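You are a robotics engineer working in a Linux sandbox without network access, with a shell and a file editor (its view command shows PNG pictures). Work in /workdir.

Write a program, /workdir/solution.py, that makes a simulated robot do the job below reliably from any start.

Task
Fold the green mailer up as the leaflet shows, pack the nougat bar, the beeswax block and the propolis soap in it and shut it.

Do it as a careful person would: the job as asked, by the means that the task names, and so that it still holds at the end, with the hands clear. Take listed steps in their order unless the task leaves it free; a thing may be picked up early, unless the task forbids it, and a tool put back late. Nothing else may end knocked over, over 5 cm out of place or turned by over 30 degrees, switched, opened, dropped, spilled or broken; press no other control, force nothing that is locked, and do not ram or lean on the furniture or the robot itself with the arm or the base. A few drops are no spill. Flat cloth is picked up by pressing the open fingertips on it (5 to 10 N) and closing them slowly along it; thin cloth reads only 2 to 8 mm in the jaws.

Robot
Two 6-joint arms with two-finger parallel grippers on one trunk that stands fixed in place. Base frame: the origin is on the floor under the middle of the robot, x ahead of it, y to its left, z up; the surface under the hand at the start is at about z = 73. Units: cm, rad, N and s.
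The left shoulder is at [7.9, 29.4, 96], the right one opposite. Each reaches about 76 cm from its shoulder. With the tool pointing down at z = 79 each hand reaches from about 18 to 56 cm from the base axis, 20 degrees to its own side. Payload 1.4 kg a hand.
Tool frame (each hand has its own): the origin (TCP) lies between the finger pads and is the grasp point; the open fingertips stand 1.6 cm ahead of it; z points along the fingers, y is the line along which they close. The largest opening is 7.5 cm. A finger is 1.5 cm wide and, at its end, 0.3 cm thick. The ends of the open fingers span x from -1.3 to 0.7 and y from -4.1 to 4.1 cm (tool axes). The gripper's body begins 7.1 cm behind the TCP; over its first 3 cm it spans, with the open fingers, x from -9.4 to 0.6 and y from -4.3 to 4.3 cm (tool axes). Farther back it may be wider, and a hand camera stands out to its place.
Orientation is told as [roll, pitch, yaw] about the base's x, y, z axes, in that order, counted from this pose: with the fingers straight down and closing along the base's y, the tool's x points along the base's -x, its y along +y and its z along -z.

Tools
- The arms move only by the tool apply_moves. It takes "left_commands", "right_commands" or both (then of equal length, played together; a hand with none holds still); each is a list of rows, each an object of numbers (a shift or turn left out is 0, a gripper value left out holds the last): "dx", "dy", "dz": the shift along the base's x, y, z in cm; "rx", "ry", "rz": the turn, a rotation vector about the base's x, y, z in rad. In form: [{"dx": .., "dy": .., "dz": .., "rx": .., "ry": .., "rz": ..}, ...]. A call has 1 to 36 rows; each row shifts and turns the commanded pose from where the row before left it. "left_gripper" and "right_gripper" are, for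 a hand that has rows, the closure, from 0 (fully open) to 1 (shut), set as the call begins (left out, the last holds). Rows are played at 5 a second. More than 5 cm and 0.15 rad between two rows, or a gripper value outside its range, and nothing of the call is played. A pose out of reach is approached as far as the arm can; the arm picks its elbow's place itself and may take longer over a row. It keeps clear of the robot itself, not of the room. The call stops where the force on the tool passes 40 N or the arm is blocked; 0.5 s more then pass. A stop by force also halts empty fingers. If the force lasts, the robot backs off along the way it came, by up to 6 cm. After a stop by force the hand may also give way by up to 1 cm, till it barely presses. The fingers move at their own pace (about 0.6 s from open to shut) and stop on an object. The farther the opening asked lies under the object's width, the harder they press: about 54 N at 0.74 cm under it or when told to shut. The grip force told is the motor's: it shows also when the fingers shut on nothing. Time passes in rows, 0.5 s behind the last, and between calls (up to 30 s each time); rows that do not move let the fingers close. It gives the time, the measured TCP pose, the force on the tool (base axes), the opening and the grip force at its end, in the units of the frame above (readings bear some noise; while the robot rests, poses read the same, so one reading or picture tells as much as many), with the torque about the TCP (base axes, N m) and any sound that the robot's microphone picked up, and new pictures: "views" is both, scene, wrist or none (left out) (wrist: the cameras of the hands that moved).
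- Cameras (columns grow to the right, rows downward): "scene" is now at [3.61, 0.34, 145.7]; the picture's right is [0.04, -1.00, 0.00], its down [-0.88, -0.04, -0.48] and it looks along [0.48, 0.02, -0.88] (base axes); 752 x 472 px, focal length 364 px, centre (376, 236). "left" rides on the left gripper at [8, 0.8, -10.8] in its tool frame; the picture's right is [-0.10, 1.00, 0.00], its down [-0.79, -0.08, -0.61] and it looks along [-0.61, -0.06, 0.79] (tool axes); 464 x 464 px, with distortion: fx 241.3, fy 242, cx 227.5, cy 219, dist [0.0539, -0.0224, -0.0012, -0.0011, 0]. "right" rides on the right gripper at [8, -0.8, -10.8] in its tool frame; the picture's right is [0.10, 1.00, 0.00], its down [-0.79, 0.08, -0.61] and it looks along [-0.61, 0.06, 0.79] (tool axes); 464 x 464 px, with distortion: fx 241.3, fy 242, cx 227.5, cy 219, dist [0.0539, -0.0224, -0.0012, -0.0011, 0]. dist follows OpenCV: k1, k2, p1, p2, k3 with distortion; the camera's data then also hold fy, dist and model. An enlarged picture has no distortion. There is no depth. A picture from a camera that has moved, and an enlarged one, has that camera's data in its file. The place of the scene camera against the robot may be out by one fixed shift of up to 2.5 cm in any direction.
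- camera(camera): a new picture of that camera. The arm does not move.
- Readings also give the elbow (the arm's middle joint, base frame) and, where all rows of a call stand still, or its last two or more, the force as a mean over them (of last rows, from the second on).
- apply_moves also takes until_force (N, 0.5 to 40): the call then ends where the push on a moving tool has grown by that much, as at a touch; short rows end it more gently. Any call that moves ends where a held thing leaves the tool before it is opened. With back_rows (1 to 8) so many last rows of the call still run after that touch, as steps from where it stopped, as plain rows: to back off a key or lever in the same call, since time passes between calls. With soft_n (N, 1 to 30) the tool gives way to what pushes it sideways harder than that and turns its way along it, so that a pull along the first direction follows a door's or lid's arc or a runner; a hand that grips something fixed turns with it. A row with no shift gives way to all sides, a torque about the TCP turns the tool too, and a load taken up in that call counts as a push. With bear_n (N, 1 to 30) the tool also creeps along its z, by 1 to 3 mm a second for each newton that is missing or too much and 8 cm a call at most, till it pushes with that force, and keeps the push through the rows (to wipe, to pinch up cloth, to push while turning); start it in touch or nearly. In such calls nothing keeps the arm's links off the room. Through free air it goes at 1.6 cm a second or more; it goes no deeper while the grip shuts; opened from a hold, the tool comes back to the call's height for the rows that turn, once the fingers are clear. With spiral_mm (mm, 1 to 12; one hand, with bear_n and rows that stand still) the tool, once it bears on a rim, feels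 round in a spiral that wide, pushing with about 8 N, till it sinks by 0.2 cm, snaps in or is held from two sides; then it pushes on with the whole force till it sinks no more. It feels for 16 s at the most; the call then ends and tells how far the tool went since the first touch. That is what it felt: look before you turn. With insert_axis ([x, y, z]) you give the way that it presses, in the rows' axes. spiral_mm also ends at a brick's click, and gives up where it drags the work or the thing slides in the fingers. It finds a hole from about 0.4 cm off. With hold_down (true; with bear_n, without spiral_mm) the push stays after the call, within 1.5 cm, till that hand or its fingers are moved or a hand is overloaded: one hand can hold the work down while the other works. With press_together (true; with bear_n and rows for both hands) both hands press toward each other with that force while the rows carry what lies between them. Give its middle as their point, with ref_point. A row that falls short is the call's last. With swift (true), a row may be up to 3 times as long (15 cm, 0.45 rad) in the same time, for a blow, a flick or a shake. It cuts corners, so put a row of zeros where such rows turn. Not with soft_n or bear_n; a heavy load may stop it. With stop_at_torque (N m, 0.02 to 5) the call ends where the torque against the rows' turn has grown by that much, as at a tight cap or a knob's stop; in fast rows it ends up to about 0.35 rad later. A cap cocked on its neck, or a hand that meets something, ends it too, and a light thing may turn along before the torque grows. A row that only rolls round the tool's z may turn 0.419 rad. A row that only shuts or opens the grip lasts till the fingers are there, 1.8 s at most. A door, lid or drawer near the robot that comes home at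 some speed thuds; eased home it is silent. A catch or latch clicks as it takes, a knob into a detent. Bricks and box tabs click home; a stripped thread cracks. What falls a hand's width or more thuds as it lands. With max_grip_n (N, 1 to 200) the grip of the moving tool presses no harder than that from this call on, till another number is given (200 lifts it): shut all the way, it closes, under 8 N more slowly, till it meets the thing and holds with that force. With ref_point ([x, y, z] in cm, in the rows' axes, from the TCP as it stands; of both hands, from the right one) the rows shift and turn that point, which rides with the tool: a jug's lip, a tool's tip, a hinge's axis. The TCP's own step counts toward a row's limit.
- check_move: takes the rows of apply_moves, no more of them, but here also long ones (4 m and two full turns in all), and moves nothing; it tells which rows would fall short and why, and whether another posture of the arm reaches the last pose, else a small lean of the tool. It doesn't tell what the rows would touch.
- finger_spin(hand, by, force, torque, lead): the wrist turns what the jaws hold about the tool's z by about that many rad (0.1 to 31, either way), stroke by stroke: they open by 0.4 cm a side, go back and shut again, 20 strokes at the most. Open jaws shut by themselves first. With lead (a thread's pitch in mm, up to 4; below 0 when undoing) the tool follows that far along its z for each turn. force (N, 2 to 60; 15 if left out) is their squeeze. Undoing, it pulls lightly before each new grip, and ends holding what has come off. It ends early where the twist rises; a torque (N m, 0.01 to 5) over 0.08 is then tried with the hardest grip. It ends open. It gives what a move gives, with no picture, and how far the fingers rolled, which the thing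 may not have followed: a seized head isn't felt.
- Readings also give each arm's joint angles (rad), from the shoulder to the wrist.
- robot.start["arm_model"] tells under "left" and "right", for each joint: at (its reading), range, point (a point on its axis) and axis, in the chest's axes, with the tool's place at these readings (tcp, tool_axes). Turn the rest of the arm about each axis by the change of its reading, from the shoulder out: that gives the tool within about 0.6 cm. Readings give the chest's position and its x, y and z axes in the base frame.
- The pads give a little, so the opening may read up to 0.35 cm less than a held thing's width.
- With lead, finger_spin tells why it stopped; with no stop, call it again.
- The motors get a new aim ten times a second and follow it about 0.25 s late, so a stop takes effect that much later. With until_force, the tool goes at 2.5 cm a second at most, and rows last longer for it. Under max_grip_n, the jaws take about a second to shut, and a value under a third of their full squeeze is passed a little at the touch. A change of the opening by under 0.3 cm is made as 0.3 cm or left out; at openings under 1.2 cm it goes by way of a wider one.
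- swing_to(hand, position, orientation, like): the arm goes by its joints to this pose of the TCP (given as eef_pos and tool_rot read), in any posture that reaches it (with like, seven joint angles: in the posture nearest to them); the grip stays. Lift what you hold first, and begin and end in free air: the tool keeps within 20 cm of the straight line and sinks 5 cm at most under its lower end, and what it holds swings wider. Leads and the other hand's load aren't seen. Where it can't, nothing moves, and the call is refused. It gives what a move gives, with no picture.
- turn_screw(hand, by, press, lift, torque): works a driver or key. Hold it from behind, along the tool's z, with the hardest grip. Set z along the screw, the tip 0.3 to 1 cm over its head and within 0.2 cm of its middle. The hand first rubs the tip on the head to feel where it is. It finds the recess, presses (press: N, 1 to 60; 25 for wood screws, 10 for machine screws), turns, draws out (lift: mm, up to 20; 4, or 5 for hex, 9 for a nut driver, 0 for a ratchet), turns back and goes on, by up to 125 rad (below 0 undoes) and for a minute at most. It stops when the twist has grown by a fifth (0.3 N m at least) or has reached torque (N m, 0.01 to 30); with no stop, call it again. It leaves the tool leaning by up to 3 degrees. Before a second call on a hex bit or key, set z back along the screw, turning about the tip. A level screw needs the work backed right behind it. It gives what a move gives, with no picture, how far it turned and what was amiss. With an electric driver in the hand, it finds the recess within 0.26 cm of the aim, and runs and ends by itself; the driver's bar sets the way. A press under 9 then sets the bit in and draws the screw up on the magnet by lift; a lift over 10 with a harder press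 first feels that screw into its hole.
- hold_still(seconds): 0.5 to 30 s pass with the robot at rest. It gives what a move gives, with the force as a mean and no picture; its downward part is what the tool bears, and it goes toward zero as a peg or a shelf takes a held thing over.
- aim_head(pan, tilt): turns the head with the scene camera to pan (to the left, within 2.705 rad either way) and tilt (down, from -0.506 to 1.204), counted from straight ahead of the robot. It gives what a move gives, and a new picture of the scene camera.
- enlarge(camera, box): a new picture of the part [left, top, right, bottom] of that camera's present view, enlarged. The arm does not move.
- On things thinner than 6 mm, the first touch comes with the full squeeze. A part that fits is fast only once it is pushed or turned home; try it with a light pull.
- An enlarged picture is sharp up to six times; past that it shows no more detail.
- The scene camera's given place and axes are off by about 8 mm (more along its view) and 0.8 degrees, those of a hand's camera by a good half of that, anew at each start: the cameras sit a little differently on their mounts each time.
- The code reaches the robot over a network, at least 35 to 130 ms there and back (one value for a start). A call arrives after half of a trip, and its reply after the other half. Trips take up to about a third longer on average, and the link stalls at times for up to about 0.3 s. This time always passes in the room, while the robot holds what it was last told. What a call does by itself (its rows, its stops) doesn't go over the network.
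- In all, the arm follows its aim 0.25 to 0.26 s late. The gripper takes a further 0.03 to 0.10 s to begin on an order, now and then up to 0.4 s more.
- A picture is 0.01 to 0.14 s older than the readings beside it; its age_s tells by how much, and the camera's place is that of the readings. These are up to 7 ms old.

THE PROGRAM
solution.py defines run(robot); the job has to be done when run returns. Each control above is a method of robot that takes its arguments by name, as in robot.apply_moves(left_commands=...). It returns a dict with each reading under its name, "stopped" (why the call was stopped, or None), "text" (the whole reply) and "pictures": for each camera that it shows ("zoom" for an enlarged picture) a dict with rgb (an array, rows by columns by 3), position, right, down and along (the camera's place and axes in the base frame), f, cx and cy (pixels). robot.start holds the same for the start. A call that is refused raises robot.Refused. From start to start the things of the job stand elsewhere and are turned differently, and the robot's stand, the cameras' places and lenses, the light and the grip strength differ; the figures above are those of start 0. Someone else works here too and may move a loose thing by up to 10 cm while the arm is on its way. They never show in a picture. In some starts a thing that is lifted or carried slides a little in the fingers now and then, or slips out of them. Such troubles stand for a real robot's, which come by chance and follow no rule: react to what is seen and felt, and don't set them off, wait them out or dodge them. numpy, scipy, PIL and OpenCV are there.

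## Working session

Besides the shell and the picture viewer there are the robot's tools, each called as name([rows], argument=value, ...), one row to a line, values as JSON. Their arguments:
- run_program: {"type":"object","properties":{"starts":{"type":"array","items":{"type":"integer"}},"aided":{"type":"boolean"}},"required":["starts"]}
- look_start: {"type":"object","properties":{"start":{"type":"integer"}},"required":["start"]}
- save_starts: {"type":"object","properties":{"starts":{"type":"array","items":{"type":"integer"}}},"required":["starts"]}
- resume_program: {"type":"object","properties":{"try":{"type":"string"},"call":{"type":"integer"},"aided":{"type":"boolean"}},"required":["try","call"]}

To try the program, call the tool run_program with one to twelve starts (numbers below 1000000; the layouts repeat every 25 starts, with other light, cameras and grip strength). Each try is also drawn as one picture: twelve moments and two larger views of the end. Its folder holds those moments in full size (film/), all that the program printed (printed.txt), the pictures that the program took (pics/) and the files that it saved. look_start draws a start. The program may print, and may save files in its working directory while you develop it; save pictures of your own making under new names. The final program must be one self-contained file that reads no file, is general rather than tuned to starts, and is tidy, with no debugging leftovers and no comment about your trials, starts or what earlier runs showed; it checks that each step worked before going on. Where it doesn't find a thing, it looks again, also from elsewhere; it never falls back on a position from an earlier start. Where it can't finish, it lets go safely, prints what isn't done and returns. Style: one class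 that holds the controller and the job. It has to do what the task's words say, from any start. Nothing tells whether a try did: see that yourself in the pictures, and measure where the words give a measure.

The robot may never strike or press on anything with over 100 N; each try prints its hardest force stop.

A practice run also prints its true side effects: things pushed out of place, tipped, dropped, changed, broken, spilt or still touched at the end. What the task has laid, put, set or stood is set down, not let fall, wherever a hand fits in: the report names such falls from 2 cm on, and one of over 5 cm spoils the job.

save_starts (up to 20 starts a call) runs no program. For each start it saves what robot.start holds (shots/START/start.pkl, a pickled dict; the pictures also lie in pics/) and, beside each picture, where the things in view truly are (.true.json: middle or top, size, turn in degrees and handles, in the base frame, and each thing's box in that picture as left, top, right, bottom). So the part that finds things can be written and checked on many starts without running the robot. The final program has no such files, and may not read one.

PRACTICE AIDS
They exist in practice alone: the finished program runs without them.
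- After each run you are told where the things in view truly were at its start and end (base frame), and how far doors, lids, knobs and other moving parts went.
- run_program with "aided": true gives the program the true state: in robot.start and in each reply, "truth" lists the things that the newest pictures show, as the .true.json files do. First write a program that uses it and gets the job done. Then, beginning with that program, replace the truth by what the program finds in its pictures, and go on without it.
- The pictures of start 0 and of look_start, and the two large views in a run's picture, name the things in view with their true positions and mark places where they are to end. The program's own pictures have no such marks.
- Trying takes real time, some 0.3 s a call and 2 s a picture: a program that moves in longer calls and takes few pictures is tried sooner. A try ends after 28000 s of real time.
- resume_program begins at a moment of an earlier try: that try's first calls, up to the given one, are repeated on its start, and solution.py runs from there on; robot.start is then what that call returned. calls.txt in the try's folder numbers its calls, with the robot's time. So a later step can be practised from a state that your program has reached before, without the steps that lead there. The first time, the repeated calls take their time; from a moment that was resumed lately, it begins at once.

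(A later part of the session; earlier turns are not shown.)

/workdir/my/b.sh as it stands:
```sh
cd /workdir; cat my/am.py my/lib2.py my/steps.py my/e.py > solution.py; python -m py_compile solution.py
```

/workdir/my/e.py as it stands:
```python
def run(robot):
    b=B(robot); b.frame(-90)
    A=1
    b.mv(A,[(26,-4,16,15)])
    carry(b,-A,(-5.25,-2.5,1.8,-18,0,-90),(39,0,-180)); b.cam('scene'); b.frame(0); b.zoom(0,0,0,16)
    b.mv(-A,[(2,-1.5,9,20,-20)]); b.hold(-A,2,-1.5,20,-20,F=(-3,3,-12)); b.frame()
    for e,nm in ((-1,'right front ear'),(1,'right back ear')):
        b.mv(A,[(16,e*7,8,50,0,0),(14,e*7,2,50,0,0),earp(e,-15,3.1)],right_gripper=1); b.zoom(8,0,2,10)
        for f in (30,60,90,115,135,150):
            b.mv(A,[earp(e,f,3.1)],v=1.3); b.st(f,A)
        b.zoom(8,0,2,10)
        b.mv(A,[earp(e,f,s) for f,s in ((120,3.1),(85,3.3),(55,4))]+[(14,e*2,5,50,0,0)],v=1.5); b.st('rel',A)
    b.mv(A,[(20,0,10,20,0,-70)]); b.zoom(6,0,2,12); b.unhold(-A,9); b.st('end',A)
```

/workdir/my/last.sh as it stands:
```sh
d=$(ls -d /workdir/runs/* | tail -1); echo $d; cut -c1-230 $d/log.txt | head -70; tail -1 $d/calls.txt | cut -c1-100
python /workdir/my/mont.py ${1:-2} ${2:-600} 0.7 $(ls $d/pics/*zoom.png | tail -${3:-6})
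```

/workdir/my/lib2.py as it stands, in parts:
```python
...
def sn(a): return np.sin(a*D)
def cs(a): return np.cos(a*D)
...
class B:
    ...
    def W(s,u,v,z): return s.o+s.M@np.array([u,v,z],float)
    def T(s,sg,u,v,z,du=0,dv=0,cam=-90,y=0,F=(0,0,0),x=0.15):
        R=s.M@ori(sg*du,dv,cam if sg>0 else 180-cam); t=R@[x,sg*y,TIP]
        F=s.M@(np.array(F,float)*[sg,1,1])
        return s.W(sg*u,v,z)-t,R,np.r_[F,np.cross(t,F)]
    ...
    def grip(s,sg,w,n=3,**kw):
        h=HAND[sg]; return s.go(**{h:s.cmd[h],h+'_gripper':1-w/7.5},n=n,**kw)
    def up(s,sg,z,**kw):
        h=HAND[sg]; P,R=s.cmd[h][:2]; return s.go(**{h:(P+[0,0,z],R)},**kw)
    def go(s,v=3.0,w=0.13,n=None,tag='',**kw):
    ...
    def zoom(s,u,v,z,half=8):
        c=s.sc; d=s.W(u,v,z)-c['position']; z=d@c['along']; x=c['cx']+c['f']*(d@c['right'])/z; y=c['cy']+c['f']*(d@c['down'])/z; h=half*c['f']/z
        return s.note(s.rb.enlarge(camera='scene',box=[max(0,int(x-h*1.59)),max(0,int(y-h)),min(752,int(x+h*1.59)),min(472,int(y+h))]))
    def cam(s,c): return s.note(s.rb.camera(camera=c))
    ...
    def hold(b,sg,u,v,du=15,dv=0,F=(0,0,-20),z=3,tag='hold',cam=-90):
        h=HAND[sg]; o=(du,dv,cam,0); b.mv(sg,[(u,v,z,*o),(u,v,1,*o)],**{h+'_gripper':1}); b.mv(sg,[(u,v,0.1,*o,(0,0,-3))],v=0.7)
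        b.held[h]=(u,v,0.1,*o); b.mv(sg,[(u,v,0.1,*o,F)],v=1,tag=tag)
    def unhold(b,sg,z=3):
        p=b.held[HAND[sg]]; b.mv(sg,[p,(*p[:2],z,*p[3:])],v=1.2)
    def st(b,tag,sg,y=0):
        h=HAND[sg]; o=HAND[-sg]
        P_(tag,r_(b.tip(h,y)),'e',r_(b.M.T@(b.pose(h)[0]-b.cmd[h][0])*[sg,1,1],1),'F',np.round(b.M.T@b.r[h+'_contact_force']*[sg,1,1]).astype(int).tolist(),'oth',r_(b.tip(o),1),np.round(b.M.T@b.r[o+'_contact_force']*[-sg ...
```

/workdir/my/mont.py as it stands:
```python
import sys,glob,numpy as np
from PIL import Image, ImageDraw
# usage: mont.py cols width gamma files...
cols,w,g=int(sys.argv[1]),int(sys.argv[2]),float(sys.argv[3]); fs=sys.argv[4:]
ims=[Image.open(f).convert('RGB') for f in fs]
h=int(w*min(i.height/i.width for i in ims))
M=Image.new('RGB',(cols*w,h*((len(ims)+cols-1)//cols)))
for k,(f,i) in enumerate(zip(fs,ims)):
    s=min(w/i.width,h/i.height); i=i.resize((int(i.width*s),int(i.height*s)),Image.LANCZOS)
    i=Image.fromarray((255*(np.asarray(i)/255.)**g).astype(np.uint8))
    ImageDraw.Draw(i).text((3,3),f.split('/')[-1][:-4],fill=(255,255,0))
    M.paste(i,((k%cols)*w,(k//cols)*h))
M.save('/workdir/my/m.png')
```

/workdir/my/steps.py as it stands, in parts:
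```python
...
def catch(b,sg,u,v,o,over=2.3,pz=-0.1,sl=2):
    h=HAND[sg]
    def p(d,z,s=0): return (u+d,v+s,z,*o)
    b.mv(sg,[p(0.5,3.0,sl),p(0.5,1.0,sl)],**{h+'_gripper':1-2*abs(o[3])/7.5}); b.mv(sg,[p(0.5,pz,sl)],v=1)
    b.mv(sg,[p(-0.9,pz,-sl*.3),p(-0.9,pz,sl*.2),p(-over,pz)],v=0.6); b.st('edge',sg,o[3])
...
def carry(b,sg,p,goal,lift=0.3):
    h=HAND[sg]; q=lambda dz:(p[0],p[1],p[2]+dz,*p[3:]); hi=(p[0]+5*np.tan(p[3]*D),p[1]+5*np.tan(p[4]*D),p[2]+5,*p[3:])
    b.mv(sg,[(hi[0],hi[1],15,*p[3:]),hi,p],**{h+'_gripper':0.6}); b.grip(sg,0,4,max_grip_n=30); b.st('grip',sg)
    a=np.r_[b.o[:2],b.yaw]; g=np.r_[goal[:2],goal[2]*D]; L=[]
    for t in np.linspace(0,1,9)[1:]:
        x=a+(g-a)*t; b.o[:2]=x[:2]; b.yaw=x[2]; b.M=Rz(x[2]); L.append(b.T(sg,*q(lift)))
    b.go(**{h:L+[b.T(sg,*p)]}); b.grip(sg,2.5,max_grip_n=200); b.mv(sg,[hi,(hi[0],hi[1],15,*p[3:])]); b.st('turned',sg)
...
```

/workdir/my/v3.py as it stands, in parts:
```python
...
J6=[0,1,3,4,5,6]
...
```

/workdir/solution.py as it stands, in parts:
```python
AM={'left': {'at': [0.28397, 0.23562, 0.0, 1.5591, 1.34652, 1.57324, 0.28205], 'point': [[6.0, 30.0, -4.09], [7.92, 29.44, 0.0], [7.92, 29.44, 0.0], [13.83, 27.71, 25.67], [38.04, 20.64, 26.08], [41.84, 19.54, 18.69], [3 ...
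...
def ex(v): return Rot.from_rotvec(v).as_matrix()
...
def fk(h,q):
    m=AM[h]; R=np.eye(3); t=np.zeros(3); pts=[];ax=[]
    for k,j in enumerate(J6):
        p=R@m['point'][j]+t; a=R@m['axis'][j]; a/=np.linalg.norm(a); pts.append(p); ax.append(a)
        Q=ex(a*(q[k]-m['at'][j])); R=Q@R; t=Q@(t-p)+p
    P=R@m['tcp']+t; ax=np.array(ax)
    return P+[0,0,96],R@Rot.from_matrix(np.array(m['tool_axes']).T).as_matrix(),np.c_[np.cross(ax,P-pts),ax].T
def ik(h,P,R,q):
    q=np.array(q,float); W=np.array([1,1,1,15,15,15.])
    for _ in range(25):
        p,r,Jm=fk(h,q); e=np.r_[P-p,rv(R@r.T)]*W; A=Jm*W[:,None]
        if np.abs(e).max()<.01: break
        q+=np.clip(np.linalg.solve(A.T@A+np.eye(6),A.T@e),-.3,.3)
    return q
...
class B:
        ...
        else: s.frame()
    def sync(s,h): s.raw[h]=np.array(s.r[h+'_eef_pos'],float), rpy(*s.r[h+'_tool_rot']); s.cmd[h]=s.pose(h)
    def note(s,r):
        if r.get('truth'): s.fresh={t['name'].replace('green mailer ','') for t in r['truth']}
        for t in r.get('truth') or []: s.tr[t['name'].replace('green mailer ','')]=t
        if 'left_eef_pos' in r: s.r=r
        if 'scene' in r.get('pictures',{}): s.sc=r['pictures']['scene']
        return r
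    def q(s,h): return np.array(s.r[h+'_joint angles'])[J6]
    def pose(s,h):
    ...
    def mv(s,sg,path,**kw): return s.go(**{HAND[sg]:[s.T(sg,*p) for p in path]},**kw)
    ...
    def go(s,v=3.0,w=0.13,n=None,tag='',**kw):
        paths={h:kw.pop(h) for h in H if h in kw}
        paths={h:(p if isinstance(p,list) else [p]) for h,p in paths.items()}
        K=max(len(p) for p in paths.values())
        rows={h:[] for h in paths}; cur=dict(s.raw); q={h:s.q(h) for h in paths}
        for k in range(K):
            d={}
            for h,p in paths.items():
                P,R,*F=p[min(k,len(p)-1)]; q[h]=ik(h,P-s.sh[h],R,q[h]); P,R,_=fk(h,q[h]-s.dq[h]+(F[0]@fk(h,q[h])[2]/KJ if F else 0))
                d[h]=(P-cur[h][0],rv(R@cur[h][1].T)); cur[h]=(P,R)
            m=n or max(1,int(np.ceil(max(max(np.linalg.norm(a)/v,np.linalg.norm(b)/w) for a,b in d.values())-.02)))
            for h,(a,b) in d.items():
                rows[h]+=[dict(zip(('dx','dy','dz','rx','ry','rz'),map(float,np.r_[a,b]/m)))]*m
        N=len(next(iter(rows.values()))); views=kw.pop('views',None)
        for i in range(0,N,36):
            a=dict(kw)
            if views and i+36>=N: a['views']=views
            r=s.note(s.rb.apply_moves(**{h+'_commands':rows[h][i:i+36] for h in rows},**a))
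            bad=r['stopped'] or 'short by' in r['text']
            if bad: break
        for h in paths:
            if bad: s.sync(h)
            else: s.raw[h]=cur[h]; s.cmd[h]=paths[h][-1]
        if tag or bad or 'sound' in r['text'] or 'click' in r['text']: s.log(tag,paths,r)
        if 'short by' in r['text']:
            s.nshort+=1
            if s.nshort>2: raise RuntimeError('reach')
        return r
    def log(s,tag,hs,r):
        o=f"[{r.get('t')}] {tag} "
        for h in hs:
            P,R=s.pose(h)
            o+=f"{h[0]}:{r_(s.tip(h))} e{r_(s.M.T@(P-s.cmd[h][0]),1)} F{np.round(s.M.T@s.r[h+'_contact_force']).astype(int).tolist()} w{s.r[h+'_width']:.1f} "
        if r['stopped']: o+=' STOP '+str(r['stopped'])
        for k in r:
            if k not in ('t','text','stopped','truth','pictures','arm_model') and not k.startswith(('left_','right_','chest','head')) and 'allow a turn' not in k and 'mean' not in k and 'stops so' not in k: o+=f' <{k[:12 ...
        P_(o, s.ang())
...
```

View /workdir/my/m.png

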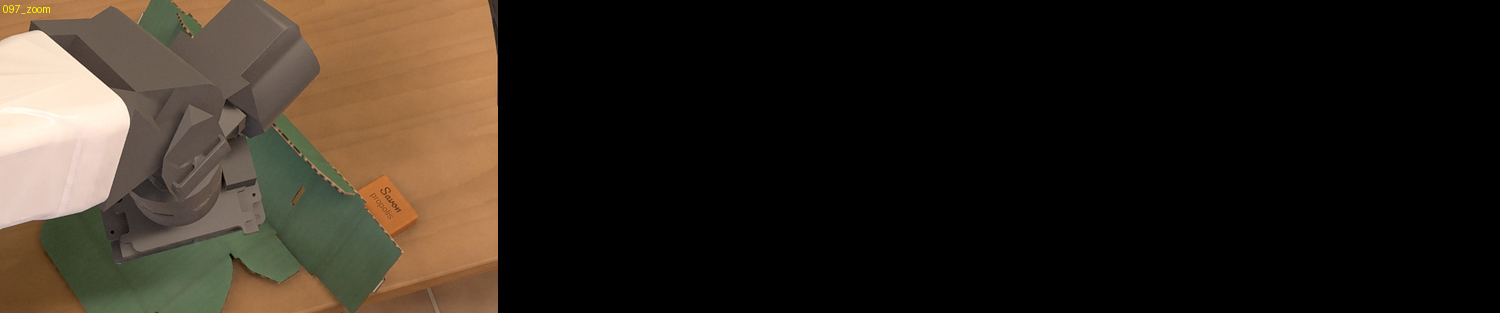

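```bash
cd /workdir; cat > my/mock.py <<'E'
"offline kinematic check: python my/mock.py x y yaw"
import sys,numpy as np,os
os.chdir('/tmp'); 
if os.path.exists('log.txt'): os.remove('log.txt')
G={}; exec(open('/workdir/solution.py').read(),G); fk,ik,AM,J6,H,Rot,ex=[G[k] for k in 'fk ik AM J6 H Rot ex'.split()]
class R:
    def __init__(s,x,y,yaw):
        s.q={h:np.array(AM[h]['at'])[J6] for h in H}; s.p={h:fk(h,s.q[h])[:2] for h in H}; s.m=dict(name='green mailer',centre=[x,y,73.1],yaw=yaw,tilt=0); s.n=0; s.t=0; s.start=s.rep()
    def rep(s):
        r=dict(t=s.t,stopped=None,text='',truth=[s.m],pictures={'scene':dict(position=np.array([3.6,0,146]),along=np.array([.48,0,-.88]),right=np.array([0,-1,0]),down=np.array([-.88,0,-.48]),f=364,cx=376,cy=236)})
        for h in H:
            r[h+'_eef_pos']=s.p[h][0]; r[h+'_tool_rot']=Rot.from_matrix(s.p[h][1]@np.diag([-1,1,-1])).as_euler('xyz'); r[h+'_joint angles']=np.insert(s.q[h],2,0); r[h+'_contact_force']=np.zeros(3); r[h+'_width']=0
        return r
    def camera(s,**k): return s.rep()
    enlarge=camera
    def apply_moves(s,**k):
        for h in H:
            worst=(9,0)
            for row in k.get(h+'_commands',[]):
                P=s.p[h][0]+[row[a] for a in('dx','dy','dz')]; Q=ex([row[a] for a in('rx','ry','rz')])@s.p[h][1]; s.p[h]=P,Q
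                s.q[h]=ik(h,P,Q,s.q[h]); rg=np.array(AM[h]['range'])[J6]; m=np.minimum(s.q[h]-rg[:,0],rg[:,1]-s.q[h])
                if np.linalg.norm(fk(h,s.q[h])[0]-P)>.2: m[2]=-1
                if m.min()<worst[0]: worst=(m.min(),m.argmin()+1,P.round().tolist())
            if worst[0]<0.12:
                import traceback; print(h,'margin %.0f deg joint %d'%(np.degrees(worst[0]),worst[1]),worst[2],[f'{f.name}:{f.lineno}' for f in traceback.extract_stack()[1:-2]])
        s.t+=.5+.2*max(len(k.get(h+'_commands',[])) for h in H); return s.rep()
B=G['B']; fr=B.frame
def frame(s,turn=None):
    if hasattr(s,'o'): s.rb.m.update(centre=[*s.o[:2],73.1],yaw=np.degrees(s.yaw)-s.turn)
    fr(s,turn)
B.frame=frame; B.A=lambda s,n:50
r=R(*map(float,sys.argv[1:4])); G['run'](r); print('t',r.t)
E
python - <<'E'
s=open('/workdir/my/e.py').read()
s=s.replace("b.mv(A,[(26,-4,16,15)])\n    carry(b,-A,(-5.25,-2.5,1.8,-18,0,-90),(39,0,-180))","b.mv(-A,[(30,-4,16,15)]); b.mv(A,[(12,0,12,18,0,-10)])\n    carry(b,A,(5.25,2.5,1.8,18,0,90),(39,0,-180))")
s=s.replace("b.mv(-A,[(2,-1.5,9,20,-20)]);","b.mv(A,[(20,-6,12,20,0,0)]); b.mv(-A,[(14,-4,16,20,-20),(2,-1.5,9,20,-20)]);")
open('/workdir/my/e.py','w').write(s)
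s=open('/workdir/my/steps.py').read()
s=s.replace("hi[1],15,","hi[1],10,")
open('/workdir/my/steps.py','w').write(s)
E
bash my/b.sh; python my/mock.py 39.5 -3 -7
```

```text
right margin -25 deg joint 6 [41.0, -11.0, 81.0] ['run:155', 'carry:142', 'mv:62']
right margin -22 deg joint 6 [41.0, -9.0, 76.0] ['run:155', 'carry:142', 'grip:64']
right margin -16 deg joint 6 [40.0, -9.0, 77.0] ['run:155', 'carry:146']
t 46.79999999999998
```

```bash
cd /workdir
python - <<'E'
s=open('/workdir/my/e.py').read()
a=s.index("    b.mv(-A,[(30,-4,16,15)])"); z=s.index("b.cam('scene'); b.frame(0)")
s=s[:a]+"""    b.mv(-A,[(30,-4,16,15)]); b.mv(A,[(10,-2,11,18)])
    carry(b,A,(5.25,-1,1.8,18,0,-90),(39,0,-145)); b.cam('scene'); b.frame()
    b.mv(A,[(12,2,11,18,0,-20)]); b.mv(A,[(10,2,11,18,0,90)])
    carry(b,A,(5.25,3,1.8,18,0,90),(39,0,-180)); """+s[z:]
open('/workdir/my/e.py','w').write(s)
E
bash my/b.sh; python my/mock.py 39.5 -3 -7
```

```text
t 55.49999999999999
```

resume_program(try="runs/040_start15", call=67, aided=true)

```text
start 15: the program ran to its end; ended at 135 s after 46 calls; force stops 0; side effects: none; picture: runs/042_start15/film.png
truly, at the start (base frame, cm): green mailer middle [45.6, -4.2, 73.1], turned -12.0 degrees; nougat bar middle [41.9, 25.3, 73.8], turned 0.0 degrees; green mailer inside top [45.6, -3.8, 73.3], turned -12.0 degrees; beeswax block middle [56.5, 21.8, 73.8], turned 171.0 degrees; propolis soap middle [33.4, -20.3, 73.9], turned -162.0 degrees; green mailer left front ear middle [34.4, -8.9, 73.1], turned to -0.0 degrees (shut 90.0, open 0.0); green mailer front wall middle [44.1, -11.0, 73.1], turned to 0.0 degrees (shut 90.0, open 0.0); green mailer left outer wall middle [35.0, -2.0, 73.1], turned to -0.0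 degrees (shut 90.0, open 0.0); green mailer left wall top middle [32.3, -1.5, 73.1], turned to -0.0 degrees (shut 90.0, open 0.0); green mailer left inner wall middle [29.7, -0.9, 73.1], turned to 0.0 degrees (shut 90.0, open 0.0); green mailer right front ear middle [53.9, -12.9, 73.1], turned to -0.0 degrees (shut 90.0, open 0.0); green mailer left lid wing middle [39.7, 11.4, 73.1], turned to 0.0 degrees (shut 90.0, open 0.0); green mailer left back ear middle [37.2, 4.6, 73.1], turned to 0.0 degrees (shut 90.0, open 0.0); green mailer back wall middle [47.0, 2.8, 73.1], turned to -0.0 degrees (shut 90.0, open 0.0); green mailer right outer wall middle [56.1, -6.3, 73.1], turned to -0.0 degrees (shut 90.0, open 0.0); green mailer right wall top middle [58.8, -6.9, 73.1], turned to -0.0 degrees (shut 90.0, open 0.0)
truly, at the end (base frame, cm): green mailer middle [39.0, -0.1, 73.1], turned -89.0 degrees; nougat bar middle [41.9, 25.3, 73.8], turned 0.0 degrees; green mailer inside top [39.4, -0.1, 73.3], turned -89.0 degrees; beeswax block middle [56.5, 21.8, 73.8], turned 171.0 degrees; propolis soap middle [33.1, -20.3, 73.9], turned -160.0 degrees; green mailer front wall middle [33.3, -0.3, 75.3], turned to 63.4 degrees (shut 90.0, open 0.0); green mailer left front ear middle [33.1, 9.7, 75.2], turned to -0.1 degrees (shut 90.0, open 0.0); green mailer back wall middle [44.8, 0.0, 75.3], turned to 61.6 degrees (shut 90.0, open 0.0); green mailer right inner wall middle [39.4, -16.3, 73.2], turned to -0.0 degrees (shut 90.0, open 0.0); green mailer lid middle [49.2, 0.1, 80.5], turned to -18.2 degrees (shut 90.0, open 0.0); green mailer left outer wall middle [38.8, 10.6, 73.2], turned to 0.1 degrees (shut 90.0, open 0.0); green mailer left back ear middle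 [44.6, 9.9, 75.1], turned to -0.9 degrees (shut 90.0, open 0.0); green mailer right front ear middle [35.2, -8.8, 76.0], turned to 71.6 degrees (shut 90.0, open 0.0); green mailer right wall top middle [39.3, -13.6, 73.2], turned to -0.0 degrees (shut 90.0, open 0.0); green mailer left lid wing middle [49.1, 9.0, 80.5], turned to 0.1 degrees (shut 90.0, open 0.0); green mailer right back ear middle [43.3, -8.8, 76.0], turned to 68.9 degrees (shut 90.0, open 0.0)
truly, parts that move: green mailer left front ear turns from 90 (shut) to 0 (open) degrees: -0 at the start, -0.1 to -0 on the way, -0.1 at the end; green mailer front wall turns from 90 (shut) to 0 (open) degrees: 0 at the start, 0 to 85.2 on the way, 63.4 at the end; green mailer left outer wall turns from 90 (shut) to 0 (open) degrees: -0 at the start, -0 to 0.1 on the way, 0.1 at the end; green mailer left wall top turns from 90 (shut) to 0 (open) degrees: -0 at the start, -0 to -0 on the way, -0 at the end; green mailer left inner wall turns from 90 (shut) to 0 (open) degrees: 0 at the start, 0 to 0 on the way, -0 at the end; green mailer right front ear turns from 90 (shut) to 0 (open) degrees: -0 at the start, -0.1 to 141.9 on the way, 71.6 at the end; green mailer left lid wing turns from 90 (shut) to 0 (open) degrees: 0 at the start, 0 to 0.1 on the way, 0.1 at the end; green mailer left back ear turns from 90 (shut) to 0 (open) degrees: 0 at the start, -0.9 to 0 on the way, -0.9 at the end
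```

```bash
cd /workdir; bash my/last.sh 3 500 6
```

```text
/workdir/runs/042_start15
grip [5.3,-0.97,1.85] e [0.0,0.0,0.0] F [0,1,1] oth [30.1,-4.0,16.0] [1,1,0] | M[0.1,-0.1,0.2] 1 t0 B=67 F=72 L=-18 T=1?
turned [7.16,-1.03,10.01] e [0.3,-0.0,0.0] F [0,1,-2] oth [15.8,-22.3,16.0] [1,1,0] | M[0.3,-0.2,0.1] 1 t0 B=67 F=72 L=-18 T=1?
grip [5.31,3.02,1.83] e [0.1,0.0,0.0] F [0,0,0] oth [16.5,-21.8,16.0] [0,0,0] | M[0.2,-0.0,0.2] 1 t0 B=66 F=71 L=-18 T=1?
turned [7.0,3.08,9.87] e [0.1,0.1,-0.1] F [0,0,-2] oth [0.2,-27.3,16.0] [1,0,-1] | M[0.0,0.1,0.1] 1 t0 B=66 F=71 L=-18 T=1?
[109.0] hold l:[2.19,-1.69,0.25] e[-0.2,-0.2,0.1] F[-5,-4,23] w0.0  | M[0.0,0.0,0.1] 0 t0 B=66 F=71 L=-18 T=1?
30 [11.09,-4.8,2.18] e [0.2,-0.8,0.0] F [0,-4,0] oth [2.2,-1.7,0.3] [6,-4,22] | M[0.0,0.0,0.1] 0 t0 B=66 F=82 L=-18? Rfe=13 T=1?
60 [10.37,-3.5,2.37] e [0.5,-0.7,-0.2] F [2,-3,0] oth [2.2,-1.7,0.3] [6,-4,21] | M[0.0,0.0,0.1] 0 t0 B=66 F=85 L=-18? Rfe=41 T=1?
90 [8.76,-2.76,2.61] e [0.4,-0.5,-0.1] F [1,-2,1] oth [2.2,-1.7,0.3] [7,-4,21] | M[0.0,0.0,0.1] 0 t0 B=66 F=75 L=-18? Rfe=86 T=1?
115 [7.33,-2.52,2.74] e [0.3,-0.1,0.1] F [1,-2,2] oth [2.2,-1.7,0.3] [5,-4,21] | M[0.0,0.0,0.1] 0 t0 B=66 F=67 L=-18? Rfe=112 T=1?
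135 [6.27,-2.84,2.63] e [0.2,0.0,0.1] F [1,1,2] oth [2.2,-1.7,0.3] [5,-4,22] | M[0.0,0.0,0.1] 0 t0 B=66 F=65 L=-18? Rfe=129 T=1?
150 [5.72,-3.4,2.43] e [0.2,0.0,0.1] F [1,2,0] oth [2.2,-1.7,0.3] [6,-4,22] | M[0.0,0.0,0.1] 0 t0 B=66 F=63 L=-18? Rfe=142 T=1?
rel [14.13,-2.13,4.83] e [0.1,-0.1,-0.2] F [0,0,-1] oth [2.2,-1.7,0.3] [7,-4,22] | M[0.0,0.0,0.1] 0 t0 B=66 F=63 L=-18? Rfe=72 T=1?
30 [11.12,4.41,2.17] e [0.3,0.3,0.0] F [0,4,-3] oth [2.2,-1.7,0.3] [6,-4,22] | M[0.0,0.0,0.1] 0 t0 B=85 F=63 L=-18? Rbe=22 Rfe=72 T=1?
60 [10.34,3.09,2.48] e [0.5,0.2,-0.1] F [0,3,-1] oth [2.2,-1.7,0.3] [6,-3,20] | M[0.0,0.0,0.1] 0 t0 B=84 F=63 L=-18? Rbe=51 Rfe=72 T=1?
90 [8.78,2.14,2.73] e [0.4,-0.1,-0.0] F [0,2,-1] oth [2.2,-1.7,0.3] [5,-5,21] | M[0.0,0.0,0.1] 0 t0 B=70 F=63 L=-18? Rbe=87 Rfe=72 T=1?
115 [7.4,2.15,2.74] e [0.4,-0.3,0.0] F [2,-2,1] oth [2.1,-1.7,0.3] [6,-4,21] | M[0.0,0.0,0.1] 0 t0 B=65 F=63 L=-18? Rbe=108 Rfe=72 T=1?
135 [6.46,2.6,2.6] e [0.4,-0.3,0.1] F [1,-3,2] oth [2.1,-1.7,0.3] [5,-4,20] | M[0.0,0.0,0.1] 0 t0 B=63 F=63 L=-18? Rbe=124 Rfe=72 T=1?
150 [5.69,3.02,2.42] e [0.2,-0.4,0.1] F [1,-2,2] oth [2.1,-1.7,0.3] [8,-6,22] | M[0.0,0.0,0.1] 0 t0 B=62 F=63 L=-18? Rbe=136 Rfe=72 T=1?
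rel [14.17,1.76,4.94] e [0.2,-0.2,-0.0] F [-1,3,-2] oth [2.1,-1.7,0.3] [7,-6,22] | M[0.0,0.0,0.1] 0 t0 B=62 F=63 L=-18? Rbe=69 Rfe=72 T=1?
end [20.2,-0.04,10.22] e [0.2,-0.0,0.2] F [1,-2,-1] oth [2.1,-1.7,8.8] [0,0,-1] | M[0.0,0.0,0.1] 0 t0 B=62 F=63 L=-18 Rbe=69 Rfe=72 T=1?
113 134.8 s apply_moves
```

View /workdir/my/m.png

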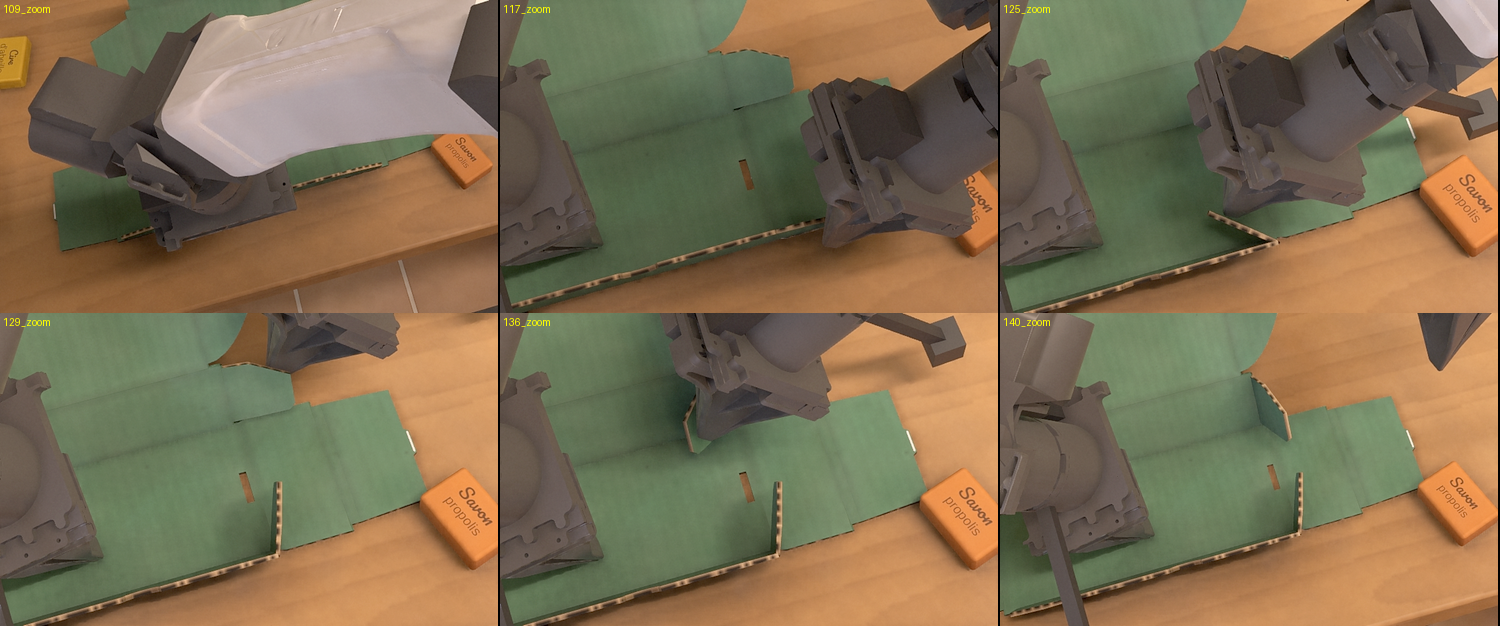

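```bash
cd /workdir
cat >> my/steps.py <<'E'
def jaw(b,sg,v,outer,inner,**kw):
    "outer and inner finger pads at the given (u,z)"
    d=np.subtract(inner,outer); w=np.hypot(*d); du=np.degrees(np.arctan2(d[1],-d[0]))
    b.mv(sg,[(outer[0],v,outer[1],du,0,-90,-w/2)],**{HAND[sg]+'_gripper':1-w/7.5},**kw); b.st(f'jaw{outer}{inner}'.replace(' ',''),sg,-w/2)
E
cat > my/e.py <<'E'
def run(robot):
    b=B(robot); b.frame(0)
    A=1; v=-2.4; y=-1.5
    b.hold(-A,3,-1.5,20,-20,F=(0,0,-9)); b.frame()
    catch(b,A,18.45,v,(8,0,-90,y),sl=1.5)
    for u,z in ((16,2.5),(14.8,5),(12.8,6.3)): b.mv(A,[(u,v,z,8,0,-90,y)],v=1.2); b.st((u,z),A,y)
    b.mv(A,[(16,v,6,8,0,-90,y),(20,v,6.5,20,0,-90,y)],v=1.5); b.st('rel',A,y); b.zoom(10,0,2,10)
    b.mv(A,[(20,v,2,55),(16.3,v,1.8,55)],right_gripper=1); b.st('under',A)
    b.mv(A,[(14.5,v,4.5,55),(12,v,6.6,55),(8.5,v,7.8,50)],v=1.5); b.st('up',A); b.zoom(8,0,2,10)
    jaw(b,A,v,(11.5,3.6),(7.5,8),n=3)
    for o,i in (((8.6,2.4),(5,6.8)),((8.5,2.2),(4.7,4.9)),((8.5,2),(5.3,3.0)),((8.5,2),(6.5,2.2))): jaw(b,A,v,o,i,n=4); b.zoom(8,0,2,8)
    b.unhold(-A,9); b.mv(-A,[(14,-2,12,20,-20)])
    b.mv(A,[(7.95,v,1.8,0,0,-90,0)],right_gripper=1,n=5); b.st('pinch',A); b.zoom(8,0,2,8)
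    b.grip(A,3); b.up(A,8); b.mv(A,[(20,-4,12,20)]); b.zoom(5,0,2,10); b.st('end',A)
E
bash my/b.sh; python my/mock.py 39 0 -89
```

```text
t 34.50000000000001
```

resume_program(try="runs/042_start15", call=113, aided=true)

```text
start 15: the program ran to its end; ended at 169 s after 32 calls; force stops 0; side effects: none; picture: runs/043_start15/film.png
truly, at the start (base frame, cm): green mailer middle [45.6, -4.2, 73.1], turned -12.0 degrees; nougat bar middle [41.9, 25.3, 73.8], turned 0.0 degrees; green mailer inside top [45.6, -3.8, 73.3], turned -12.0 degrees; beeswax block middle [56.5, 21.8, 73.8], turned 171.0 degrees; propolis soap middle [33.4, -20.3, 73.9], turned -162.0 degrees; green mailer left front ear middle [34.4, -8.9, 73.1], turned to -0.0 degrees (shut 90.0, open 0.0); green mailer front wall middle [44.1, -11.0, 73.1], turned to 0.0 degrees (shut 90.0, open 0.0); green mailer left outer wall middle [35.0, -2.0, 73.1], turned to -0.0 degrees (shut 90.0, open 0.0); green mailer left wall top middle [32.3, -1.5, 73.1], turned to -0.0 degrees (shut 90.0, open 0.0); green mailer left inner wall middle [29.7, -0.9, 73.1], turned to 0.0 degrees (shut 90.0, open 0.0); green mailer right front ear middle [53.9, -12.9, 73.1], turned to -0.0 degrees (shut 90.0, open 0.0); green mailer left lid wing middle [39.7, 11.4, 73.1], turned to 0.0 degrees (shut 90.0, open 0.0); green mailer left back ear middle [37.2, 4.6, 73.1], turned to 0.0 degrees (shut 90.0, open 0.0); green mailer back wall middle [47.0, 2.8, 73.1], turned to -0.0 degrees (shut 90.0, open 0.0); green mailer right outer wall middle [56.1, -6.3, 73.1], turned to -0.0 degrees (shut 90.0, open 0.0); green mailer right wall top middle [58.8, -6.9, 73.1], turned to -0.0 degrees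 (shut 90.0, open 0.0)
truly, at the end (base frame, cm): green mailer middle [38.1, 0.4, 73.1], turned -85.0 degrees; nougat bar middle [41.9, 25.3, 73.8], turned 0.0 degrees; green mailer inside top [38.5, 0.5, 73.3], turned -85.0 degrees; beeswax block middle [56.5, 21.8, 73.8], turned 171.0 degrees; propolis soap middle [33.1, -20.3, 73.9], turned -160.0 degrees; green mailer left front ear middle [31.6, 9.8, 75.2], turned to -0.1 degrees (shut 90.0, open 0.0); green mailer left lid wing middle [47.7, 10.2, 80.4], turned to 0.1 degrees (shut 90.0, open 0.0); green mailer left wall top middle [36.8, 13.9, 73.2], turned to 0.0 degrees (shut 90.0, open 0.0); green mailer left back ear middle [42.9, 10.9, 75.1], turned to -0.9 degrees (shut 90.0, open 0.0); green mailer left inner wall middle [36.6, 16.5, 73.2], turned to -0.0 degrees (shut 90.0, open 0.0); green mailer left outer wall middle [37.1, 11.1, 73.2], turned to 0.3 degrees (shut 90.0, open 0.0); green mailer right inner wall middle [39.6, -15.6, 73.2], turned to 0.0 degrees (shut 90.0, open 0.0); green mailer right wall top middle [39.3, -13.0, 73.2], turned to -0.0 degrees (shut 90.0, open 0.0); green mailer right front ear middle [35.0, -8.5, 76.0], turned to 71.8 degrees (shut 90.0, open 0.0); green mailer right outer wall middle [39.1, -10.3, 73.2], turned to 0.7 degrees (shut 90.0, open 0.0); green mailer right back ear middle [43.1, -7.9, 76.0], turned to 68.8 degrees (shut 90.0, open 0.0)
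truly, parts that move: green mailer left front ear turns from 90 (shut) to 0 (open) degrees: -0 at the start, -0.1 to -0 on the way, -0.1 at the end; green mailer front wall turns from 90 (shut) to 0 (open) degrees: 0 at the start, 0 to 85.2 on the way, 64.5 at the end; green mailer left outer wall turns from 90 (shut) to 0 (open) degrees: -0 at the start, -0 to 0.3 on the way, 0.3 at the end; green mailer left wall top turns from 90 (shut) to 0 (open) degrees: -0 at the start, -0 to -0 on the way, 0 at the end; green mailer left inner wall turns from 90 (shut) to 0 (open) degrees: 0 at the start, 0 to 0 on the way, -0 at the end; green mailer right front ear turns from 90 (shut) to 0 (open) degrees: -0 at the start, -0.1 to 141.9 on the way, 71.8 at the end; green mailer left lid wing turns from 90 (shut) to 0 (open) degrees: 0 at the start, 0 to 0.1 on the way, 0.1 at the end; green mailer left back ear turns from 90 (shut) to 0 (open) degrees: 0 at the start, -0.9 to 0 on the way, -0.9 at the end
```

```bash
cd /workdir; bash my/last.sh 4 420 8
```

```text
/workdir/runs/043_start15
[138.0] hold l:[3.29,-1.88,0.24] e[-0.3,-0.4,0.2] F[-3,-3,19] w0.0  | M[0.1,-0.0,0.1] 0 t0 B=62 F=63 L=-18? Rbe=69 Rfe=72
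edge [18.39,-1.28,-0.09] e [2.1,1.0,-0.1] F [10,4,8] oth [3.4,-1.9,0.2] [4,-3,20] | M[0.0,0.0,0.1] 0 t0 B=62 F=63 L=-18? Rbe=69 Rfe=72
(16,2.5) [16.31,-2.5,2.32] e [0.3,-0.1,-0.2] F [0,-1,-2] oth [3.4,-1.9,0.2] [4,-2,19] | M[0.0,0.0,0.1] 0 t0 B=62 F=63 L=-18? Rbe=69 Rfe=72
(14.8,5) [14.99,-2.48,4.78] e [0.2,-0.1,-0.2] F [0,0,-2] oth [3.4,-1.9,0.2] [5,-2,19] | M[0.0,0.0,0.1] 0 t0 B=62 F=63 L=-18? Rbe=69 Rfe=72
(12.8,6.3) [12.89,-2.51,6.11] e [0.1,-0.1,-0.2] F [1,-1,0] oth [3.4,-1.9,0.2] [5,-3,19] | M[0.0,0.0,0.1] 0 t0 B=62 F=63 L=-18? Rbe=69 Rfe=72
rel [20.12,-2.65,6.35] e [0.1,-0.2,-0.2] F [1,3,-1] oth [3.4,-1.9,0.2] [4,-3,19] | M[0.0,0.0,0.1] 0 t0 B=62 F=63 L=-18? Rbe=69? Rfe=72
under [16.39,-2.61,1.54] e [0.1,-0.2,-0.3] F [1,2,-2] oth [3.4,-1.9,0.2] [5,-3,19] | M[0.0,0.0,0.1] 0 t0 B=62 F=63 L=-18? Rbe=69 Rfe=72
up [8.61,-2.64,7.55] e [0.1,-0.2,-0.3] F [0,1,-2] oth [3.4,-1.9,0.2] [4,-2,19] | M[0.0,0.0,0.1] 0 t0 B=62 F=63 L=-18? Rbe=69 Rfe=72
jaw(11.5,3.6)(7.5,8) [11.5,-2.66,3.59] e [0.0,-0.2,-0.0] F [0,0,1] oth [3.4,-1.9,0.2] [5,-3,19] | M[0.0,0.0,0.1] 0 t0 B=62 F=63 L=-18? Rbe=69 Rfe=72
jaw(8.6,2.4)(5,6.8) [8.82,-2.5,2.31] e [0.2,-0.1,-0.1] F [0,0,1] oth [3.4,-1.9,0.2] [4,-3,19] | M[0.0,0.0,0.1] 0 t0 B=62 F=63 L=-18? Rbe=69 Rfe=78
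jaw(8.5,2.2)(4.7,4.9) [8.68,-2.63,2.01] e [0.2,-0.2,-0.2] F [1,-2,-1] oth [3.4,-1.9,0.2] [4,-2,19] | M[0.0,0.0,0.1] 0 t0 B=62 F=63 L=-18? Rbe=69 Rfe=79
jaw(8.5,2)(5.3,3.0) [8.58,-2.58,1.92] e [0.1,-0.2,-0.1] F [0,-2,0] oth [3.4,-1.9,0.2] [4,-3,18] | M[0.0,0.0,0.1] 0 t0 B=62 F=63 L=-18? Rbe=69 Rfe=81
jaw(8.5,2)(6.5,2.2) [8.66,-2.56,1.91] e [0.2,-0.2,-0.1] F [1,-3,0] oth [3.4,-1.9,0.2] [4,-3,18] | M[0.0,0.0,0.1] 0 t0 B=62 F=63 L=-18? Rbe=69 Rfe=81
pinch [7.72,-2.85,1.84] e [-0.2,-0.4,0.0] F [1,-1,3] oth [14.0,-1.7,11.9] [0,2,0] | M[-0.6,-0.9,0.1] 4 t0 B=60 F=64 L=-18? Rbe=69 Rfe=86
end [20.15,-4.12,11.83] e [0.1,-0.1,-0.2] F [-1,4,-1] oth [14.0,-1.7,11.9] [0,2,-1] | M[-0.6,-0.9,0.1] 4 t0 B=60? F=64? L=-18? Rbe=69 Rfe=72
145 169.2 s enlarge
```

View /workdir/my/m.png

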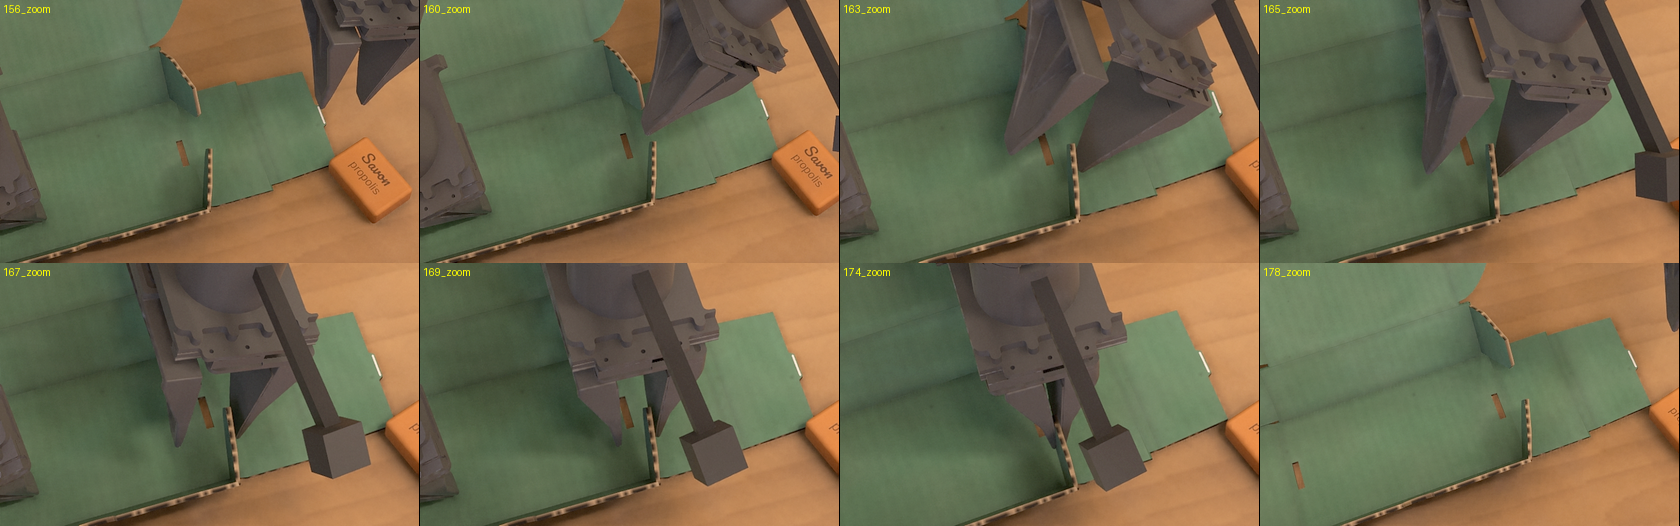

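```bash
cd /workdir
cat >> my/steps.py <<'E'
def fw(W,r=1.6,u=3.2,du=40): return (u+(r-1.6)*np.tan(du*D),-4.65-r*cs(W),0.08+r*sn(W),du,W-90,0)
def rolled(b,sg,pose,rho):
    P,R,F=pose; c=b.W(sg*8.32,0,0); Q=ex(b.M@[0,sg*rho*D,0]); return c+Q@(P-c),Q@R,F
def takewall(b,sg,W):
    b.mv(sg,[fw(W,10),fw(W,6),fw(W)],**{HAND[sg]+'_gripper':0.6}); b.grip(sg,0,4); b.st('grip',sg)
E
cat > my/e.py <<'E'
def run(robot):
    b=B(robot); b.frame(0)
    A=1; v=-1.8; hb=HAND[-A]
    b.mv(-A,[(8,-6,12,20,-20,-45)]); takewall(b,-A,63)
    b.mv(-A,[fw(88)]); b.st('90',-A)
    b.go(**{hb:rolled(b,-A,b.T(-A,*fw(88)),8)}); b.st('roll',-A)
    b.mv(A,[(21,v,4,55),(20,v,1.5,55),(16.3,v,1.5,55)],right_gripper=1); b.st('under',A); b.zoom(10,0,2,10)
    b.go(**{hb:b.T(-A,*fw(88)),HAND[A]:b.T(A,15,v,3.6,55)},n=3); b.st('down',A)
    b.mv(A,[(12,v,6.6,55),(8.5,v,7.8,50)],v=1.5); b.st('up',A); b.zoom(8,0,2,10)
    if b.A('right outer wall')<20: return
    jaw(b,A,v,(11.5,3.6),(7.5,8),n=3)
    for o,i in (((8.6,2.4),(5,6.8)),((8.5,2.2),(4.7,4.9)),((8.5,2),(5.3,3.0)),((8.5,2),(6.5,2.2))): jaw(b,A,v,o,i,n=4); b.zoom(8,0,2,8)
    b.mv(A,[(7.95,v,1.8,0,0,-90,0)],right_gripper=1,n=5); b.st('pinch',A); b.zoom(8,0,2,8)
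    b.grip(A,3); b.up(A,8); b.mv(A,[(20,-4,12,20)]); b.grip(-A,3); b.mv(-A,[fw(88,10)]); b.zoom(5,0,2,10); b.st('end',A)
E
bash my/b.sh; python my/mock.py 39 0 -89
```

```text
t 28.100000000000005
```

resume_program(try="runs/042_start15", call=113, aided=true)

```text
start 15: the program ran to its end; ended at 166 s after 28 calls; force stops 0; side effects: none; picture: runs/044_start15/film.png
truly, at the start (base frame, cm): green mailer middle [45.6, -4.2, 73.1], turned -12.0 degrees; nougat bar middle [41.9, 25.3, 73.8], turned 0.0 degrees; green mailer inside top [45.6, -3.8, 73.3], turned -12.0 degrees; beeswax block middle [56.5, 21.8, 73.8], turned 171.0 degrees; propolis soap middle [33.4, -20.3, 73.9], turned -162.0 degrees; green mailer left front ear middle [34.4, -8.9, 73.1], turned to -0.0 degrees (shut 90.0, open 0.0); green mailer front wall middle [44.1, -11.0, 73.1], turned to 0.0 degrees (shut 90.0, open 0.0); green mailer left outer wall middle [35.0, -2.0, 73.1], turned to -0.0 degrees (shut 90.0, open 0.0); green mailer left wall top middle [32.3, -1.5, 73.1], turned to -0.0 degrees (shut 90.0, open 0.0); green mailer left inner wall middle [29.7, -0.9, 73.1], turned to 0.0 degrees (shut 90.0, open 0.0); green mailer right front ear middle [53.9, -12.9, 73.1], turned to -0.0 degrees (shut 90.0, open 0.0); green mailer left lid wing middle [39.7, 11.4, 73.1], turned to 0.0 degrees (shut 90.0, open 0.0); green mailer left back ear middle [37.2, 4.6, 73.1], turned to 0.0 degrees (shut 90.0, open 0.0); green mailer back wall middle [47.0, 2.8, 73.1], turned to -0.0 degrees (shut 90.0, open 0.0); green mailer right outer wall middle [56.1, -6.3, 73.1], turned to -0.0 degrees (shut 90.0, open 0.0); green mailer right wall top middle [58.8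, -6.9, 73.1], turned to -0.0 degrees (shut 90.0, open 0.0)
truly, at the end (base frame, cm): green mailer middle [39.3, -0.1, 73.1], turned -88.0 degrees; nougat bar middle [41.9, 25.3, 73.8], turned 0.0 degrees; green mailer inside top [39.7, -0.1, 73.3], turned -88.0 degrees; beeswax block middle [56.5, 21.8, 73.8], turned 171.0 degrees; propolis soap middle [33.1, -20.3, 73.9], turned -160.0 degrees; green mailer left front ear middle [33.7, 9.7, 75.3], turned to -0.1 degrees (shut 90.0, open 0.0); green mailer left outer wall middle [39.0, 10.6, 73.2], turned to 1.0 degrees (shut 90.0, open 0.0); green mailer left wall top middle [38.9, 13.3, 73.2], turned to 1.3 degrees (shut 90.0, open 0.0); green mailer left inner wall middle [38.8, 16.0, 73.4], turned to 0.6 degrees (shut 90.0, open 0.0); green mailer right wall top middle [39.7, -11.5, 77.2], turned to 38.2 degrees (shut 90.0, open 0.0); green mailer right inner wall middle [39.6, -9.6, 78.8], turned to 57.5 degrees (shut 90.0, open 0.0); green mailer front wall middle [33.9, -0.3, 75.4], turned to 72.0 degrees (shut 90.0, open 0.0); green mailer left back ear middle [44.7, 10.0, 75.1], turned to -0.8 degrees (shut 90.0, open 0.0); green mailer right front ear middle [36.0, -8.8, 75.9], turned to 71.7 degrees (shut 90.0, open 0.0); green mailer left lid wing middle [49.3, 9.1, 80.5], turned to 0.1 degrees (shut 90.0, open 0.0); green mailer right outer wall middle [39.6, -10.0, 75.0], turned to 50.1 degrees (shut 90.0, open 0.0)
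truly, parts that move: green mailer left front ear turns from 90 (shut) to 0 (open) degrees: -0 at the start, -0.1 to -0 on the way, -0.1 at the end; green mailer front wall turns from 90 (shut) to 0 (open) degrees: 0 at the start, 0 to 87.4 on the way, 72 at the end; green mailer left outer wall turns from 90 (shut) to 0 (open) degrees: -0 at the start, -0 to 3.3 on the way, 1 at the end; green mailer left wall top turns from 90 (shut) to 0 (open) degrees: -0 at the start, -0 to 5.4 on the way, 1.3 at the end; green mailer left inner wall turns from 90 (shut) to 0 (open) degrees: 0 at the start, 0 to 0.6 on the way, 0.6 at the end; green mailer right front ear turns from 90 (shut) to 0 (open) degrees: -0 at the start, -0 to 90.2 on the way, 71.7 at the end; green mailer left lid wing turns from 90 (shut) to 0 (open) degrees: 0 at the start, 0 to 0.1 on the way, 0.1 at the end; green mailer left back ear turns from 90 (shut) to 0 (open) degrees: 0 at the start, -0.9 to 0 on the way, -0.8 at the end
```

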